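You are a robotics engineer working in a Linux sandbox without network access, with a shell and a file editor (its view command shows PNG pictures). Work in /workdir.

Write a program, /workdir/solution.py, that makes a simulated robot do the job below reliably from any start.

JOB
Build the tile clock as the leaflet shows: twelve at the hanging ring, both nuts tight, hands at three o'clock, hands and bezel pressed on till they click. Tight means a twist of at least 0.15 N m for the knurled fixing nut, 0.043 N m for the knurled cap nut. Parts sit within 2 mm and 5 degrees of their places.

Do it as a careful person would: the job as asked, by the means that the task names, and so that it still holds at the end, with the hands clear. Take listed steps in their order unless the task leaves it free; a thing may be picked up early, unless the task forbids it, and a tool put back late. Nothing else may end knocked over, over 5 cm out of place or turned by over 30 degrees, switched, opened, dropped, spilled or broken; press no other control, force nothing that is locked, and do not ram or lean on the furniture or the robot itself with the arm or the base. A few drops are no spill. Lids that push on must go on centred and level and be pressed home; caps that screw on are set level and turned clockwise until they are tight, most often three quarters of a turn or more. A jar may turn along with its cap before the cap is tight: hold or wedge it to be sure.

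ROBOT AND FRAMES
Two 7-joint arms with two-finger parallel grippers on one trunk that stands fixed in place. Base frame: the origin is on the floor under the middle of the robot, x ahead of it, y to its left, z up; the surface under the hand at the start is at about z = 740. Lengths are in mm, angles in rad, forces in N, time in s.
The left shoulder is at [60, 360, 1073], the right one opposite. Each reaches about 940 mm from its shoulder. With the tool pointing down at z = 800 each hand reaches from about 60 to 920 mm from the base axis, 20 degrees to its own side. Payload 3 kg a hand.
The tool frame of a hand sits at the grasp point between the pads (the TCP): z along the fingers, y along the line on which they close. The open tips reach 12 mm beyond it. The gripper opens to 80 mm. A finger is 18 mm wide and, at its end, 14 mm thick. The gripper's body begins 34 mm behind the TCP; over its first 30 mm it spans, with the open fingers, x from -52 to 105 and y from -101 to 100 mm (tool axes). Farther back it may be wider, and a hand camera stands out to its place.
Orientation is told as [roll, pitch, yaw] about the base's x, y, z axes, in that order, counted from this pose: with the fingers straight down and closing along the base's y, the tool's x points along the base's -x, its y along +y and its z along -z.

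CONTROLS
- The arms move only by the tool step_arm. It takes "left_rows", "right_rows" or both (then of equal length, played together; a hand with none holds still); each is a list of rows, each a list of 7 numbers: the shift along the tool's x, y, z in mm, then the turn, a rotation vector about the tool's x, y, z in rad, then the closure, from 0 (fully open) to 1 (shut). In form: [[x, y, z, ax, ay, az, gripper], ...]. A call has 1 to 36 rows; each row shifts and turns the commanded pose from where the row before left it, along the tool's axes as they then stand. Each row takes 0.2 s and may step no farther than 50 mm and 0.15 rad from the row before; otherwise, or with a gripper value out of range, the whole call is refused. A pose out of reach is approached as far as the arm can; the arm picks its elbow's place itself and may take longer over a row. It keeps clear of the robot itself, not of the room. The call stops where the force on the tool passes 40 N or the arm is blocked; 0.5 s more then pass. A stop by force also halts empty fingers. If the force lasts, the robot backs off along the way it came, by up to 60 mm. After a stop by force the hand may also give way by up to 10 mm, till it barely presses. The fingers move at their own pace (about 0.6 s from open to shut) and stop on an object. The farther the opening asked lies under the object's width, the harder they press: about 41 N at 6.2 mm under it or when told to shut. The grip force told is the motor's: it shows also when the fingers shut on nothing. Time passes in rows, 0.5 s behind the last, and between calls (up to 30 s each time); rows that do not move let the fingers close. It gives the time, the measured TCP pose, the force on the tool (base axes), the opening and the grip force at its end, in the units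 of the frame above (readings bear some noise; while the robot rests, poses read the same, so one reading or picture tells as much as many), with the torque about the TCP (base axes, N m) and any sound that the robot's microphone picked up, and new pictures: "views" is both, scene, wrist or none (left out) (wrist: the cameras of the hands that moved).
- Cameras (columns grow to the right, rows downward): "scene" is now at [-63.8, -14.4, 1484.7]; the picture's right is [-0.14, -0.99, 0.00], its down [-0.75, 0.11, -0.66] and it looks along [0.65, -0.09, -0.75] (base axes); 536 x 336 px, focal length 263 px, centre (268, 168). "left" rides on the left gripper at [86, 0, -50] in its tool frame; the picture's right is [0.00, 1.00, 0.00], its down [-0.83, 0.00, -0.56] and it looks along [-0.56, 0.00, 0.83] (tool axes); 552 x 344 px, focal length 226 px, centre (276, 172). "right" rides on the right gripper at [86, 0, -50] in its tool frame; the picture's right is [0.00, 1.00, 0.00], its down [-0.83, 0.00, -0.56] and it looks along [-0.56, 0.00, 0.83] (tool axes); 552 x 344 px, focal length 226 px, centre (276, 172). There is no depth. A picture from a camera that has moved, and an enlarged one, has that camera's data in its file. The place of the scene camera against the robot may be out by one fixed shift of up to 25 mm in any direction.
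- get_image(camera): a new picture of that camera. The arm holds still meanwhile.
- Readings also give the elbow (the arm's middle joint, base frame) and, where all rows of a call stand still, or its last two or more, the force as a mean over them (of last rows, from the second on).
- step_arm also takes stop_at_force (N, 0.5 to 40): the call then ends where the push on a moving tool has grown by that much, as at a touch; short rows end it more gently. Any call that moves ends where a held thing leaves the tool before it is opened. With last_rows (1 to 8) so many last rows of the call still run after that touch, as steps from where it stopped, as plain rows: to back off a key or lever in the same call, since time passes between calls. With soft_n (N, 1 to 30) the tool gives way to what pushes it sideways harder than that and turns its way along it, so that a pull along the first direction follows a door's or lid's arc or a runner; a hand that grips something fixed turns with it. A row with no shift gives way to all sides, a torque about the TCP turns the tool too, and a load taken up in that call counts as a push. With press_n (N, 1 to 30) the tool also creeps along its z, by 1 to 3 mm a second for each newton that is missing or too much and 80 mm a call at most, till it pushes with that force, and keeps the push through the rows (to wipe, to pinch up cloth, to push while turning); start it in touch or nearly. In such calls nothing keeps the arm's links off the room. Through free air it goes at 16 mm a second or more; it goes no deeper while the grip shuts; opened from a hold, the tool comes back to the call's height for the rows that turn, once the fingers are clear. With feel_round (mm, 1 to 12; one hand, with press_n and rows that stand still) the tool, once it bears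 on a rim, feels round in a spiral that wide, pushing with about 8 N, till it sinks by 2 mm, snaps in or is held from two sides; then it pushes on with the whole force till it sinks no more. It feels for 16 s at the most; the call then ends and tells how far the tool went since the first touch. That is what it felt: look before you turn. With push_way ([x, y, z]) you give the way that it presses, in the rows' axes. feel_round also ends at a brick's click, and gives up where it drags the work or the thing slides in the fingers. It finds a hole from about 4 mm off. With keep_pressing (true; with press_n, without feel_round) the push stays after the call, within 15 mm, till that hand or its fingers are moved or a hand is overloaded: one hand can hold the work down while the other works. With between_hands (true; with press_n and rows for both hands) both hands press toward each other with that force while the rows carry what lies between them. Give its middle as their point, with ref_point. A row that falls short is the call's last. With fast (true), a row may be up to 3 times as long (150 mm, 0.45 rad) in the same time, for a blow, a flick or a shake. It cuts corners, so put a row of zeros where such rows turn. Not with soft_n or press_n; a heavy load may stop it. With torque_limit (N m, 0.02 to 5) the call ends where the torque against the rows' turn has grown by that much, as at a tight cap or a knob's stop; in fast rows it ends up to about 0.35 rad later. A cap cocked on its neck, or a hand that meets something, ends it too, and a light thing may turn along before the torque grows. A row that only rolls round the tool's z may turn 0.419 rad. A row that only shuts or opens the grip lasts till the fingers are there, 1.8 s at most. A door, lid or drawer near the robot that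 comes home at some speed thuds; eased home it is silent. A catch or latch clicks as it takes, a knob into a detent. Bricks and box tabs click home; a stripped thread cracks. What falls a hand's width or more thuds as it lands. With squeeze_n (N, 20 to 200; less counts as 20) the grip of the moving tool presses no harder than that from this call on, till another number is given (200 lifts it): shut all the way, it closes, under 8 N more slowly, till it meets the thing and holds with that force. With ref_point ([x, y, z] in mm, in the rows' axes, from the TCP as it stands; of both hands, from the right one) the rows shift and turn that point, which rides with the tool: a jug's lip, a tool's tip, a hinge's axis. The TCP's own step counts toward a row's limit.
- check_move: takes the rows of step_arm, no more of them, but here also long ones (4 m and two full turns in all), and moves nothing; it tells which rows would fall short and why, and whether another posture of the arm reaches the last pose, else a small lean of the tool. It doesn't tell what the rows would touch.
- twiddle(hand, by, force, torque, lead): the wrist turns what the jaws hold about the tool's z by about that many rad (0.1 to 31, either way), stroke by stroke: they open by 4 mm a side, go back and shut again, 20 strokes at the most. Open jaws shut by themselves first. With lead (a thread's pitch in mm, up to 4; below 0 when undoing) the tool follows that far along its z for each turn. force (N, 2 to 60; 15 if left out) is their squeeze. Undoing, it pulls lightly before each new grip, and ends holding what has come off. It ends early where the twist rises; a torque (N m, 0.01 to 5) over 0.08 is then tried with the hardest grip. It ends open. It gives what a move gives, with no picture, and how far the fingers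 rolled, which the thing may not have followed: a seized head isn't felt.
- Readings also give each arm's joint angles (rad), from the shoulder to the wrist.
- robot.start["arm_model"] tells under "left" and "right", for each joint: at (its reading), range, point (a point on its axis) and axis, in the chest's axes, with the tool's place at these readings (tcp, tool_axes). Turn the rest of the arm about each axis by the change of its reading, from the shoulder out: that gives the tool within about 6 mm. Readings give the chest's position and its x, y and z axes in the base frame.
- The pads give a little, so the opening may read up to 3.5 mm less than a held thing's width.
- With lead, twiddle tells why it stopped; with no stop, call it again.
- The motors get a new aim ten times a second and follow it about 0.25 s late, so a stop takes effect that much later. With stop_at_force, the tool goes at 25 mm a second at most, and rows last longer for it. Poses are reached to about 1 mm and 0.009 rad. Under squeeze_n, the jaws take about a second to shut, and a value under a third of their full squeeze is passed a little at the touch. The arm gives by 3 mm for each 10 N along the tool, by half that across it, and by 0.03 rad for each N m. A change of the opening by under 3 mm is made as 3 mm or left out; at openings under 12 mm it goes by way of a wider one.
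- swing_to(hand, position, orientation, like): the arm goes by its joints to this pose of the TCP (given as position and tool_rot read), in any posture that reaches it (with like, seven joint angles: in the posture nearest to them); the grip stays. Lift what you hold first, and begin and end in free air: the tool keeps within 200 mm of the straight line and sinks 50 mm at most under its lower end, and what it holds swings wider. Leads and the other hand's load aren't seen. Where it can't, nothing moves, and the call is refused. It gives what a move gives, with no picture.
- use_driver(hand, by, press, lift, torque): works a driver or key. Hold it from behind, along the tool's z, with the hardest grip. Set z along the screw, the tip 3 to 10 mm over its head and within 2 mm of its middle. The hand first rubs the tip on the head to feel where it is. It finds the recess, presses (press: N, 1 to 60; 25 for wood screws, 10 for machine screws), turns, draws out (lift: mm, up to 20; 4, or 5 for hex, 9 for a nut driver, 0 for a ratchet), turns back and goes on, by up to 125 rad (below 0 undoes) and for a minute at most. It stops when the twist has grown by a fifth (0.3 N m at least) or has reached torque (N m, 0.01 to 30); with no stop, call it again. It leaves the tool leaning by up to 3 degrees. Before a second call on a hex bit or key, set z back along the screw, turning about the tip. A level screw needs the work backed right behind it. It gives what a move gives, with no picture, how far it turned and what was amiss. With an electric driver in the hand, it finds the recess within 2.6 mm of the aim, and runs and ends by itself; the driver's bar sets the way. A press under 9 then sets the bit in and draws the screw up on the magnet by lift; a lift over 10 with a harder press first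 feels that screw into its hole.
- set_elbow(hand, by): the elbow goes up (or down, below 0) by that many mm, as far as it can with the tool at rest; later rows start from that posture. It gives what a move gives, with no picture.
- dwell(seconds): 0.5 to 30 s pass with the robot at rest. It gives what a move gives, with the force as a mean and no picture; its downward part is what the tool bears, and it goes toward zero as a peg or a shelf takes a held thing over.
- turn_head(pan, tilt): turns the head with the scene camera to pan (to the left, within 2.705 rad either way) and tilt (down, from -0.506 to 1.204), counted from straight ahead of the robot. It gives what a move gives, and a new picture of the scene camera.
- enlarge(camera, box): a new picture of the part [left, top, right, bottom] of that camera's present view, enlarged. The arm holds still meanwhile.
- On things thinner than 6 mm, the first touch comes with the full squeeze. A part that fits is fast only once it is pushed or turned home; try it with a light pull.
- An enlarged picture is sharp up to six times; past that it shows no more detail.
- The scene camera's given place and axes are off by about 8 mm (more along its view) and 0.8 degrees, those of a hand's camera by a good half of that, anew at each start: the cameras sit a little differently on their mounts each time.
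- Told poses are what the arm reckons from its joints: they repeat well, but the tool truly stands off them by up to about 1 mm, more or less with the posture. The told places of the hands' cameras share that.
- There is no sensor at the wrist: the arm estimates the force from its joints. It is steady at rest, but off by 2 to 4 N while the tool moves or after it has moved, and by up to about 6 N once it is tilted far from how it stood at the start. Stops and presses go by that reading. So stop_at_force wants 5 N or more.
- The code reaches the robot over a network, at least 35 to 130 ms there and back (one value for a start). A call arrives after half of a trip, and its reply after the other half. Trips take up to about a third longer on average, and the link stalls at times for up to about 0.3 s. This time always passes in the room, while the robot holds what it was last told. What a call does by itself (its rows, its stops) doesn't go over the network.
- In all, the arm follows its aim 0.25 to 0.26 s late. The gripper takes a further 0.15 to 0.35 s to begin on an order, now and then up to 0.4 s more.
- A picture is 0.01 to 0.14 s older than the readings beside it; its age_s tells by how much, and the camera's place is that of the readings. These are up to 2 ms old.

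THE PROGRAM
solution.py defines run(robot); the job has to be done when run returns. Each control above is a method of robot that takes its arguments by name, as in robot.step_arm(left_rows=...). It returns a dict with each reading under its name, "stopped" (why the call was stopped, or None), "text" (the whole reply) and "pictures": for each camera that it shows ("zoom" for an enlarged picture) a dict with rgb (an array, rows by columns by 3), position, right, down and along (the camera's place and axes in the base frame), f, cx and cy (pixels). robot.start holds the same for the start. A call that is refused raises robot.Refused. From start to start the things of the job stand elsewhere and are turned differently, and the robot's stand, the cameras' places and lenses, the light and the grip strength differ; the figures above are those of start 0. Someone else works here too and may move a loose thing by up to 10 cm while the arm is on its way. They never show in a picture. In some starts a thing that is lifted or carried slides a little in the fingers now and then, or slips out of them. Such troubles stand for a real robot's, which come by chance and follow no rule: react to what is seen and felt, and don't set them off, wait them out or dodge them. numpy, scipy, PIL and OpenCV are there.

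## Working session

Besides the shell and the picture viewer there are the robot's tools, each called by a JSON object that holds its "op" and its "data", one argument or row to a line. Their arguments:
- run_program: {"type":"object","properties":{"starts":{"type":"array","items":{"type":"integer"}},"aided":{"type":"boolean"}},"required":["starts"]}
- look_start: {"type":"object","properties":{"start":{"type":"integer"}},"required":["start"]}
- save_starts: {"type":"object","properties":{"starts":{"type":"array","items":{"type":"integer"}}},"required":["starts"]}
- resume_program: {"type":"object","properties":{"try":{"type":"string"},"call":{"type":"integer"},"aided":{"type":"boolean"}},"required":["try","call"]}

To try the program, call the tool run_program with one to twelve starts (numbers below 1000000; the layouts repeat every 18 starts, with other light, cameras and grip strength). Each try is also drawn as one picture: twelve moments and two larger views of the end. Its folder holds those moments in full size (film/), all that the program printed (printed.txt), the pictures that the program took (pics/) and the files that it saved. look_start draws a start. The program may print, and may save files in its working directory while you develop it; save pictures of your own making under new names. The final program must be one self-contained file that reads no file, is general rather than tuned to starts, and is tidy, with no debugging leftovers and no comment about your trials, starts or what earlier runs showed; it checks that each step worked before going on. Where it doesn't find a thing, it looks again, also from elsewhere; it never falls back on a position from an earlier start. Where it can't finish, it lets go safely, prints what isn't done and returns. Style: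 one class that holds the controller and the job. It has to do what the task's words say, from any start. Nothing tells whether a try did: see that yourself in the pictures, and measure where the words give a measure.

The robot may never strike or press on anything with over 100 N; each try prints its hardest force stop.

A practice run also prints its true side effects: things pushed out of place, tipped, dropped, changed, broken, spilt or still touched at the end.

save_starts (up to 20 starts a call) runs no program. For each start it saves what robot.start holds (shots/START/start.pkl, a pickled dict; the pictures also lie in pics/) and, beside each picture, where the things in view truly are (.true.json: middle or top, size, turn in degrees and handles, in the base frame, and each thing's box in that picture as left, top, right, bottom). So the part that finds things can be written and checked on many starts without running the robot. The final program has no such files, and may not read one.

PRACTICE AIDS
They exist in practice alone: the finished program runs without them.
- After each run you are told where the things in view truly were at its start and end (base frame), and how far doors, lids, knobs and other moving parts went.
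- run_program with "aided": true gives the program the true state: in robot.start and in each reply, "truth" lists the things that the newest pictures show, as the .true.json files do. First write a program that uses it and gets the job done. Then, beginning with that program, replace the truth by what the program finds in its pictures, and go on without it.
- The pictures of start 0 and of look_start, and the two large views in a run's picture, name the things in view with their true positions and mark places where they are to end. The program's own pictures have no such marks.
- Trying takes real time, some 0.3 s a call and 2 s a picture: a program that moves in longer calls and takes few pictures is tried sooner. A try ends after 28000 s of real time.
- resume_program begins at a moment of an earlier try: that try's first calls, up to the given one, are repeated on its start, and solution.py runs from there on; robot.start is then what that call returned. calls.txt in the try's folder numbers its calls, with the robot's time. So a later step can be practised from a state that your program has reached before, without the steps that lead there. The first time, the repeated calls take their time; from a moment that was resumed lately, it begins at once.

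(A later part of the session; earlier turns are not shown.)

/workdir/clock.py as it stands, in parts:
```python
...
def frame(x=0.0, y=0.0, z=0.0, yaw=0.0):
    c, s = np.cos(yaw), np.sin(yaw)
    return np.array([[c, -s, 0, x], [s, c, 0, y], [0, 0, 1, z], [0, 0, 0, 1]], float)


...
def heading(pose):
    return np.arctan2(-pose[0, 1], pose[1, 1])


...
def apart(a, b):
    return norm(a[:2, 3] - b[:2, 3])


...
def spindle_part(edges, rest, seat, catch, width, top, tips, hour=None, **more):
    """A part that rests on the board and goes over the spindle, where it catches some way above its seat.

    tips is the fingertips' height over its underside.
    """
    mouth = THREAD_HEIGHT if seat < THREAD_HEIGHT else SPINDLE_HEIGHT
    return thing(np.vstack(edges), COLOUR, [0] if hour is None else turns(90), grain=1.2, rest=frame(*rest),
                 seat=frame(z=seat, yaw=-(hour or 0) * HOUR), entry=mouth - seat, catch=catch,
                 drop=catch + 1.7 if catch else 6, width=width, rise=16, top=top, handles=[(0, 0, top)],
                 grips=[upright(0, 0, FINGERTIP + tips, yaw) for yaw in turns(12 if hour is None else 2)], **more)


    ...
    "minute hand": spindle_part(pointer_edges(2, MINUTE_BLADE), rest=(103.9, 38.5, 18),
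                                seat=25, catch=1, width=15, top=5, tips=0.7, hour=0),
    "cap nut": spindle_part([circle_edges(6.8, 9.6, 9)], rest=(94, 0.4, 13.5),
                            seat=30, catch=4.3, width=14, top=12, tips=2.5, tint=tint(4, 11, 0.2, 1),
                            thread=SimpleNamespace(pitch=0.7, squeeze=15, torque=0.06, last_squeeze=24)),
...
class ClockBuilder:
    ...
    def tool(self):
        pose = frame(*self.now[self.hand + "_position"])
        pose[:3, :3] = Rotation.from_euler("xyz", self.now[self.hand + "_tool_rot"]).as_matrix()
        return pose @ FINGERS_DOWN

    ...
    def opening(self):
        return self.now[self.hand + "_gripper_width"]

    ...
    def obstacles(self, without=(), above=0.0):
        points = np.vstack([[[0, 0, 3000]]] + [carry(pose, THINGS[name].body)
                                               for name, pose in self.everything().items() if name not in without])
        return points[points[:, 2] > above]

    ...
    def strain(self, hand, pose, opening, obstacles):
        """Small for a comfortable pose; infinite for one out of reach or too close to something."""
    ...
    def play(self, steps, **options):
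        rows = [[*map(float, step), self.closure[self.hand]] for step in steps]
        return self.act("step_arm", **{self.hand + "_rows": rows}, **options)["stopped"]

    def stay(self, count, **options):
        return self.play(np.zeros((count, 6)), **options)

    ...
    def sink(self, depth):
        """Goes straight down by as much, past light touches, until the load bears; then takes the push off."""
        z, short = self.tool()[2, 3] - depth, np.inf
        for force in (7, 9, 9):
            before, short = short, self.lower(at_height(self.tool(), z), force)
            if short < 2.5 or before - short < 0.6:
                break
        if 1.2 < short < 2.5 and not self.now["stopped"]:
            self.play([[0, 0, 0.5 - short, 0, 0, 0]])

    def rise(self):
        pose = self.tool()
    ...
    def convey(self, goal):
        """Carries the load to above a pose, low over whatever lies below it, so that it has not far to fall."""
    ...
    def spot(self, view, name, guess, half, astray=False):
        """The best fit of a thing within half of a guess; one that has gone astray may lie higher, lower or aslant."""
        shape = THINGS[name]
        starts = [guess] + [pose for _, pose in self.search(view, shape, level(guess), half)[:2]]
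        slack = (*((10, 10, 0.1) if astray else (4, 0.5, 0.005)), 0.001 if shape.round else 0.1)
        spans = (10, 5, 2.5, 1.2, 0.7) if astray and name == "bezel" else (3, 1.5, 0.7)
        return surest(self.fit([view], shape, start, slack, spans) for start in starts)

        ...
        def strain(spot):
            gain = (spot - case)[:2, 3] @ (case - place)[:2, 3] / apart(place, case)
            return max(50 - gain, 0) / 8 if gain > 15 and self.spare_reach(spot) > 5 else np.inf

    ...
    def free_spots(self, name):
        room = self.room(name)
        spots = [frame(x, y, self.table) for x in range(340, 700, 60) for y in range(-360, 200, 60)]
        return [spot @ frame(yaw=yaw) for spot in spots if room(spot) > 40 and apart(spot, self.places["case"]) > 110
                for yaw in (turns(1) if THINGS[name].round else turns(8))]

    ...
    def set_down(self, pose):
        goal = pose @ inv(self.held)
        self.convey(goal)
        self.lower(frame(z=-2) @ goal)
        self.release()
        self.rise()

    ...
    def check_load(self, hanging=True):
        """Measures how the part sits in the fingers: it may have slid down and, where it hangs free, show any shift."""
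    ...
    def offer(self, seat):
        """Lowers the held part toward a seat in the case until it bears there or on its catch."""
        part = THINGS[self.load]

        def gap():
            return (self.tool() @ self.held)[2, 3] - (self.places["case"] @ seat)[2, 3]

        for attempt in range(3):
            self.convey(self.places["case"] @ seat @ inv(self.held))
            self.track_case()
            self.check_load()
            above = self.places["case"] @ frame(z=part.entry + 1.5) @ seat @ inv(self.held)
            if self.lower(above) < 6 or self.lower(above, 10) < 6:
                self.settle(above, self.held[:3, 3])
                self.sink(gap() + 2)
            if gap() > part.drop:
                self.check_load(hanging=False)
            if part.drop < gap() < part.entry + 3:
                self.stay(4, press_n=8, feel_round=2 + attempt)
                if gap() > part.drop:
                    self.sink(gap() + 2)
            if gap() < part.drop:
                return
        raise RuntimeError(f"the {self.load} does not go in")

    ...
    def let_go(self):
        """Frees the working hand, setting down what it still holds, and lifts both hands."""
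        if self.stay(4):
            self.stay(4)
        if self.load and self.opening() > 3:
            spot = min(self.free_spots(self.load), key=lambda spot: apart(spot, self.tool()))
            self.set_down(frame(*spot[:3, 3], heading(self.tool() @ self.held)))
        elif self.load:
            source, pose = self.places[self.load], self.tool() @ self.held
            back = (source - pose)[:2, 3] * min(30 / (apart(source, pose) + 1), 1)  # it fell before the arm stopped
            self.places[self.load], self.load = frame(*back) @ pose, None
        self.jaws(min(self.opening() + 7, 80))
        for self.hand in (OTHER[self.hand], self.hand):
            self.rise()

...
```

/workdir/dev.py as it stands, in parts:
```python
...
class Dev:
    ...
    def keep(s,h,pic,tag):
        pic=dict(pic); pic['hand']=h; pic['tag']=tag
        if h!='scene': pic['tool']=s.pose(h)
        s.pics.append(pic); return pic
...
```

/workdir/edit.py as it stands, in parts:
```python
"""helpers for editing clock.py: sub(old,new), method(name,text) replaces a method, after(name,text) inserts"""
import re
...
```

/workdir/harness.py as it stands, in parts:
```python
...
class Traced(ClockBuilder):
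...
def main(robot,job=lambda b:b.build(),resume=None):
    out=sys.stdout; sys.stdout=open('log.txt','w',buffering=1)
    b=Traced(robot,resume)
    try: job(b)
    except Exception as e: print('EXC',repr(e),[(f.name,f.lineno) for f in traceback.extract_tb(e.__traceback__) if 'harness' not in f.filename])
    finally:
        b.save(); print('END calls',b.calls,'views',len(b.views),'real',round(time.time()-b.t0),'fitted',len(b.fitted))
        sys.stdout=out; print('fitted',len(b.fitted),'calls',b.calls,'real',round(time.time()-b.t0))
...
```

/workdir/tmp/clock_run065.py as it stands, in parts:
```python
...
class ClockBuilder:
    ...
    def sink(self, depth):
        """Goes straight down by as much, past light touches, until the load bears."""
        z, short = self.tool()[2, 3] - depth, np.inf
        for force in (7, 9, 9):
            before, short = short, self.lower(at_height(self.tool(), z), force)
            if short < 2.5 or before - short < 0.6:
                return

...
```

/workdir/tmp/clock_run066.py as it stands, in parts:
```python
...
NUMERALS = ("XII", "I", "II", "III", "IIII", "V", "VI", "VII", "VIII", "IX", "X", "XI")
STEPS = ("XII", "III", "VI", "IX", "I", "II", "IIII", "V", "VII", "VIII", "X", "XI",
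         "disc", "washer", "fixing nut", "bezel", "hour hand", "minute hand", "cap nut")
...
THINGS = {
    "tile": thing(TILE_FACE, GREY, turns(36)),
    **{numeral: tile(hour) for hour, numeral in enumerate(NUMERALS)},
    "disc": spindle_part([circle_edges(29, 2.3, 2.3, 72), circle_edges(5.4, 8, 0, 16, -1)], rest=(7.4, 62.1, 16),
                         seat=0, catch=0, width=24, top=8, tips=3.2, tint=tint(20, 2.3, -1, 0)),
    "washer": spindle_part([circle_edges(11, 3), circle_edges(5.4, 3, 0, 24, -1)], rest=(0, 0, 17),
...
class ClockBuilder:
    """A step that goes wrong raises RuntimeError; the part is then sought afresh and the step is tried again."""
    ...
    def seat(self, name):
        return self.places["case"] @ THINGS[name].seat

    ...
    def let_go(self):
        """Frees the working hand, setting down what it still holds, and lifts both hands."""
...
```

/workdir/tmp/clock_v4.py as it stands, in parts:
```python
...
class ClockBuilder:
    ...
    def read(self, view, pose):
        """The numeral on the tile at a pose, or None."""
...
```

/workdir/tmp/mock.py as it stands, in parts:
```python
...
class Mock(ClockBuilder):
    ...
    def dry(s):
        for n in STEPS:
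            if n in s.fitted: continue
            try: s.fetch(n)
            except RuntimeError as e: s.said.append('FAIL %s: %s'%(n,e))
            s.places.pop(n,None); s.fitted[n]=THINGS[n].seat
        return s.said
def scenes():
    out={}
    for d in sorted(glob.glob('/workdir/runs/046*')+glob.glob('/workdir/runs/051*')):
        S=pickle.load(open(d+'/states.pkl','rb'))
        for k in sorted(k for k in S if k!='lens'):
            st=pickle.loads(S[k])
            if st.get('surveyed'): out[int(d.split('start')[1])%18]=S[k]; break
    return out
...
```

View /workdir/tmp/a.png

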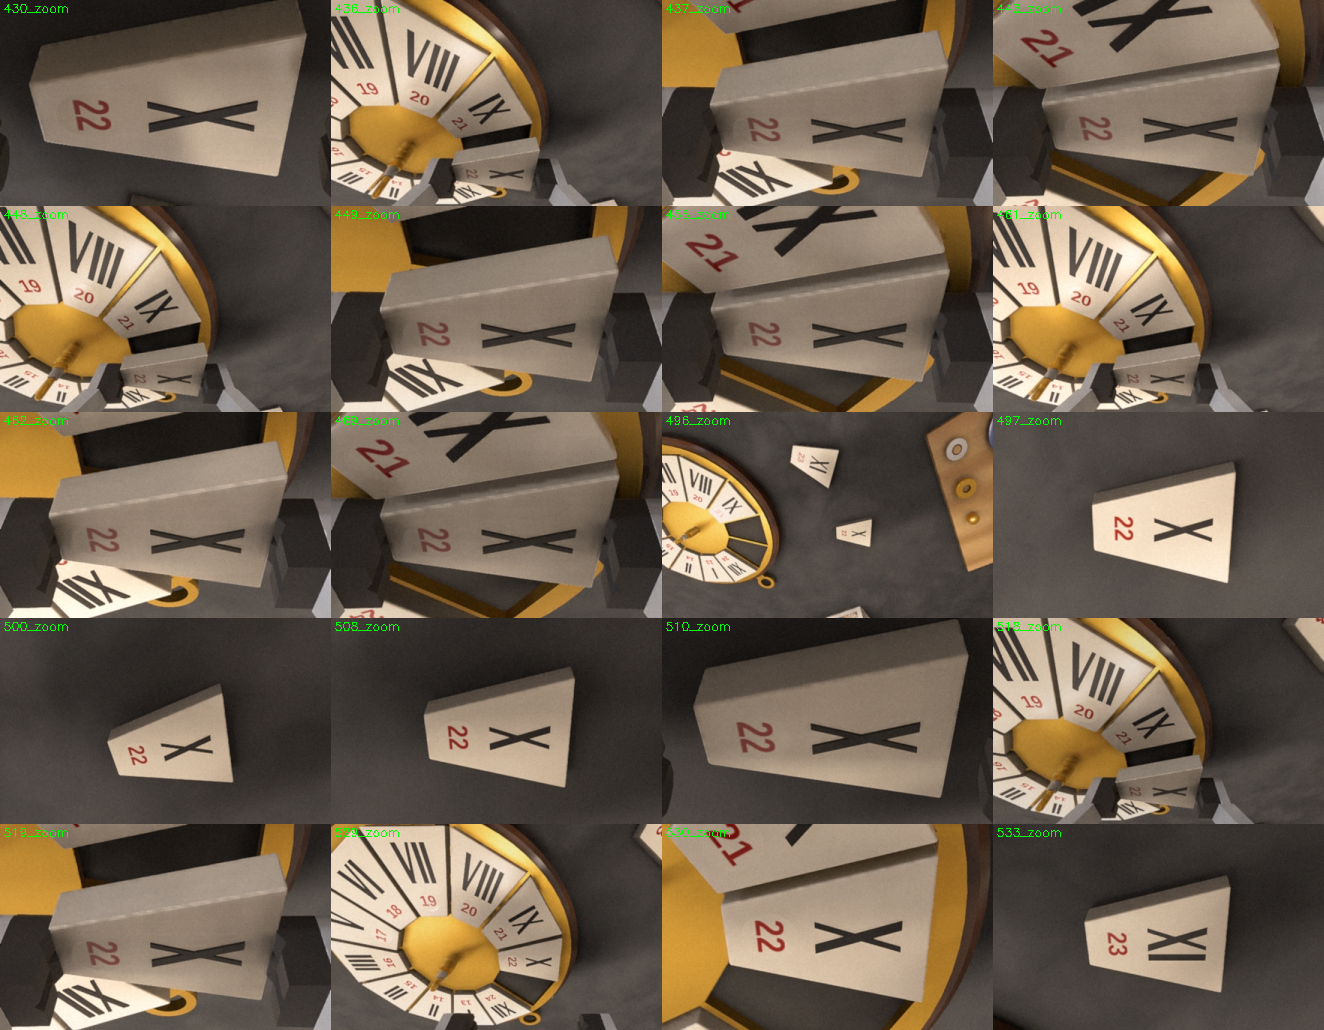

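```bash
cd /workdir && python3 - <<'E'
s=open('clock.py').read()
def sub(a,b):
    global s
    assert s.count(a)==1,(s.count(a),a)
    s=s.replace(a,b)
sub('''until the load bears; then takes the push off."""''','''until the load bears."""''')
sub('''                break
        if 1.2 < short < 2.5 and not self.now["stopped"]:
            self.play([[0, 0, 0.5 - short, 0, 0, 0]])
''','''                return
''')
sub('drop=catch + 1.7 if catch else 6','drop=catch + 2 if catch else 6')
sub('seat=25, catch=1,','seat=25.5, catch=1,')
sub('seat=30, catch=4.3,','seat=30.5, catch=4.3,')
sub('''        """Lowers the held part toward a seat in the case until it bears there or on its catch."""
''','''        """Lowers the held part toward a seat in the case until it bears there or on its catch.

        Each time that it has been felt round in vain, a little more of the gap is put down to error of measurement.
        """
''')
sub('''        for attempt in range(3):
            self.convey(self.places["case"] @ seat @ inv(self.held))
''','''        for attempt in range(3):
            drop = part.drop + 0.5 * attempt
            self.convey(self.places["case"] @ seat @ inv(self.held))
''')
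sub('''            if gap() > part.drop:
                self.check_load(hanging=False)
            if part.drop < gap() < part.entry + 3:
                self.stay(4, press_n=8, feel_round=2 + attempt)
                if gap() > part.drop:
                    self.sink(gap() + 2)
            if gap() < part.drop:
                return
''','''            if gap() > drop:
                self.check_load(hanging=False)
            if drop < gap() < part.entry + 3:
                self.stay(4, press_n=8, feel_round=2 + attempt)
                if gap() > drop:
                    self.sink(gap() + 2)
            if gap() < drop:
                return
''')
sub('''            spot = min(self.free_spots(self.load), key=lambda spot: apart(spot, self.tool()))
            self.set_down(frame(*spot[:3, 3], heading(self.tool() @ self.held)))
''','''            pose, around = self.tool() @ self.held, self.obstacles([self.load])
            spots = [frame(*spot[:3, 3], heading(pose)) for spot in self.free_spots(self.load)]
            self.set_down(min(spots, key=lambda spot: apart(spot, pose) / 100 + self.strain(
                self.hand, spot @ inv(self.held), self.opening() + 7, around)))
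''')
open('clock.py','w').write(s)
E
sed -n '/    def free_spots/,/^$/p;/    def let_go/,/^$/p' clock.py; awk 'length>120{print FILENAME": "FNR": "length}' clock.py; sed -n '120,160p' harness.py; cat tmp/rs.sh; cat tmp/mock.py | head -60
```

```text
    def free_spots(self, name):
        room = self.room(name)
        spots = [frame(x, y, self.table) for x in range(340, 700, 60) for y in range(-360, 200, 60)]
        return [spot @ frame(yaw=yaw) for spot in spots if room(spot) > 40 and apart(spot, self.places["case"]) > 110
                for yaw in (turns(1) if THINGS[name].round else turns(8))]

    def let_go(self):
        """Frees the working hand, setting down what it still holds, and lifts both hands."""
        if self.stay(4):
            self.stay(4)
        if self.load and self.opening() > 3:
            pose, around = self.tool() @ self.held, self.obstacles([self.load])
            spots = [frame(*spot[:3, 3], heading(pose)) for spot in self.free_spots(self.load)]
            self.set_down(min(spots, key=lambda spot: apart(spot, pose) / 100 + self.strain(
                self.hand, spot @ inv(self.held), self.opening() + 7, around)))
        elif self.load:
            source, pose = self.places[self.load], self.tool() @ self.held
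            back = (source - pose)[:2, 3] * min(30 / (apart(source, pose) + 1), 1)  # it fell before the arm stopped
            self.places[self.load], self.load = frame(*back) @ pose, None
        self.jaws(min(self.opening() + 7, 80))
        for self.hand in (OTHER[self.hand], self.hand):
            self.rise()

        bad=0
        for name in STEPS:
            if name not in b.fitted and not b.complete(name):
                print('GAVE UP:',name); bad+=1
                if name not in NUMERALS or bad>1: break
        b.withdraw()
    main(robot,job)
def again(robot,candidates,count=1,attempts=5):
    '''candidates: (run, call) pairs; the one whose clock matches is resumed: recover, then do count steps'''
    def clock_of(run,call): return float(open(f'/workdir/runs/{rundir(run)}/calls.txt').read().split('\n')[call-1].split()[1])
    run,call=min(candidates,key=lambda c:abs(clock_of(*c)-robot.start['clock']))
    clock.ATTEMPTS=attempts
    def job(b):
        print('RESUMED',run,call)
        todo=[n for n in STEPS if n not in b.fitted][:count]
        b.snapped=False; b.attempt=1
        try: b.recover(todo[0])
        except Exception as e: print(f'{todo[0]}: {e}')
        for n in todo:
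            if not b.complete(n): print('GAVE UP:',n); break
    main(robot,job,resume=(run,call))
# rs.sh [run call]: write the dev solution.py (resume or from scratch)
cd /workdir
if [ -n "$1" ]; then r=",resume=('$1',$2)"; fi
printf "import sys; sys.path.insert(0,'/workdir')\nfrom harness import *\ndef run(robot): main(robot$r)\n" > solution.py
python3 -c "import harness"
"""offline dry run of the planning over the surveyed scenes"""
import sys,glob; sys.path.insert(0,'/workdir')
from harness import *
class Mock(ClockBuilder):
    def __init__(s,state): s.__dict__.update(state); s.T=upright(400,0,1000); s.said=[]; s.balked=[]; s.attempt=0
    def tool(s): return s.T
    def use(s,h): s.hand=h
    def jaws(s,o,q=200): s.w=o
    def opening(s): return s.w
    def travel(s,g): s.T=g
    def go(s,*g,**k): s.T=g[-1]
    def lower(s,g,force=7): s.T=g; return 4 if sys._getframe(1).f_code.co_name=="slide" else 0
    def rise(s): pass
    def seek(s,n): pass
    def glance(s,n): return None,s.places[n]
    def slide(s,n,spot):
        s.said.append('slide %s %.0f'%(n,-1 if spot is None else apart(spot,s.places[n]))); ClockBuilder.slide(s,n,spot)
    def pick(s,n,grip): s.T=resting(n,s.places[n])@grip; s.load,s.held=n,inv(grip)
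    def set_down(s,p): s.said.append('down '+s.load); s.places[s.load]=p; s.load=None
    def offer(s,seat): s.T=s.places['case']@seat@inv(s.held)
    def dry(s):
        for n in STEPS:
            if n in s.fitted: continue
            try: s.fetch(n)
            except RuntimeError as e: s.said.append('FAIL %s: %s'%(n,e))
            s.places.pop(n,None); s.fitted[n]=THINGS[n].seat
        return s.said
def scenes():
    out={}
    for d in sorted(glob.glob('/workdir/runs/046*')+glob.glob('/workdir/runs/051*')):
        S=pickle.load(open(d+'/states.pkl','rb'))
        for k in sorted(k for k in S if k!='lens'):
            st=pickle.loads(S[k])
            if st.get('surveyed'): out[int(d.split('start')[1])%18]=S[k]; break
    return out
if __name__=='__main__':
    rng=np.random.default_rng(int(sys.argv[2]) if len(sys.argv)>2 else 0); noise=float(sys.argv[1])
    for L,st in sorted(scenes().items()):
        m=Mock(pickle.loads(st))
        m.places['leaflet']=m.places['leaflet']@frame(rng.uniform(-1,1)*noise*.5,rng.uniform(-1,1)*noise,0,rng.uniform(-1,1)*noise*.003)
        print(L,'; '.join(m.dry()),flush=True)
```

```bash
cd /workdir && cat >> harness.py <<'E'
def refusals(robot):
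    '''every part but most tiles is once reported as not going in, so that it is set down and taken up again'''
    rng=np.random.default_rng(int(abs(sum(robot.start['left_position'])*10)))
    plan=set(rng.permutation(NUMERALS)[:2])|set(STEPS[12:]); settle=ClockBuilder.settle; traced_settle=Traced.settle
    def faulty(self,*a,**k):
        r=traced_settle(self,*a,**k)
        if self.load in plan and sys._getframe(1).f_code.co_name=='offer':
            plan.remove(self.load); raise RuntimeError('does not go in (injected)')
        return r
    Traced.settle=faulty
    main(robot)
E
cat > tmp/down.py <<'E'
import sys; sys.path.insert(0,'/workdir/tmp'); sys.path.insert(0,'/workdir')
from mock import *
import time
class M(Mock):
    def stay(s,*a,**k): return None
    def offer(s,seat):
        Mock.offer(s,seat); s.T=frame(z=12)@s.T; keep=(s.T,s.load,s.held,dict(s.places),s.hand); s.w=THINGS[s.load].width-1; n=s.load; t=time.time()
        s.let_go(); s.said.pop(); s.hand=keep[4]
        st=s.strain(s.hand,s.places[n]@inv(keep[2]),THINGS[n].width+6,s.obstacles([n])); d=apart(s.places[n],keep[0]); again=s.plan(n,s.places[n],s.seat(n)).strain
        if st>3 or d>330 or again==np.inf: s.said.append('%s strain %.1f dist %.0f again %.1f t%.1f'%(n,st,d,again,time.time()-t))
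        s.T,s.load,s.held,s.places,s.hand=keep
    def slide(s,n,spot): ClockBuilder.slide(s,n,spot)
for L,st in sorted(scenes().items()): print(L,'; '.join(M(pickle.loads(st)).dry()),flush=True)
E
timeout 560 python3 tmp/down.py
```

```text
0 
1 down VI
2 
3 down VI; down VII
4 down VII
5 
6 
7 
8 down VI
9 down III; down VI
10 
11 down VI; down VII
12 down VII
13 down VI
14 down VI
15 down VI; down I
16 down VI
17 down XII; down III; down VI
```

```bash
cd /workdir && printf "import sys; sys.path.insert(0,'/workdir')\nfrom harness import *\ndef run(robot): refusals(robot)\n" > solution.py && python3 -c "import solution"
```

```text
(no output)
```

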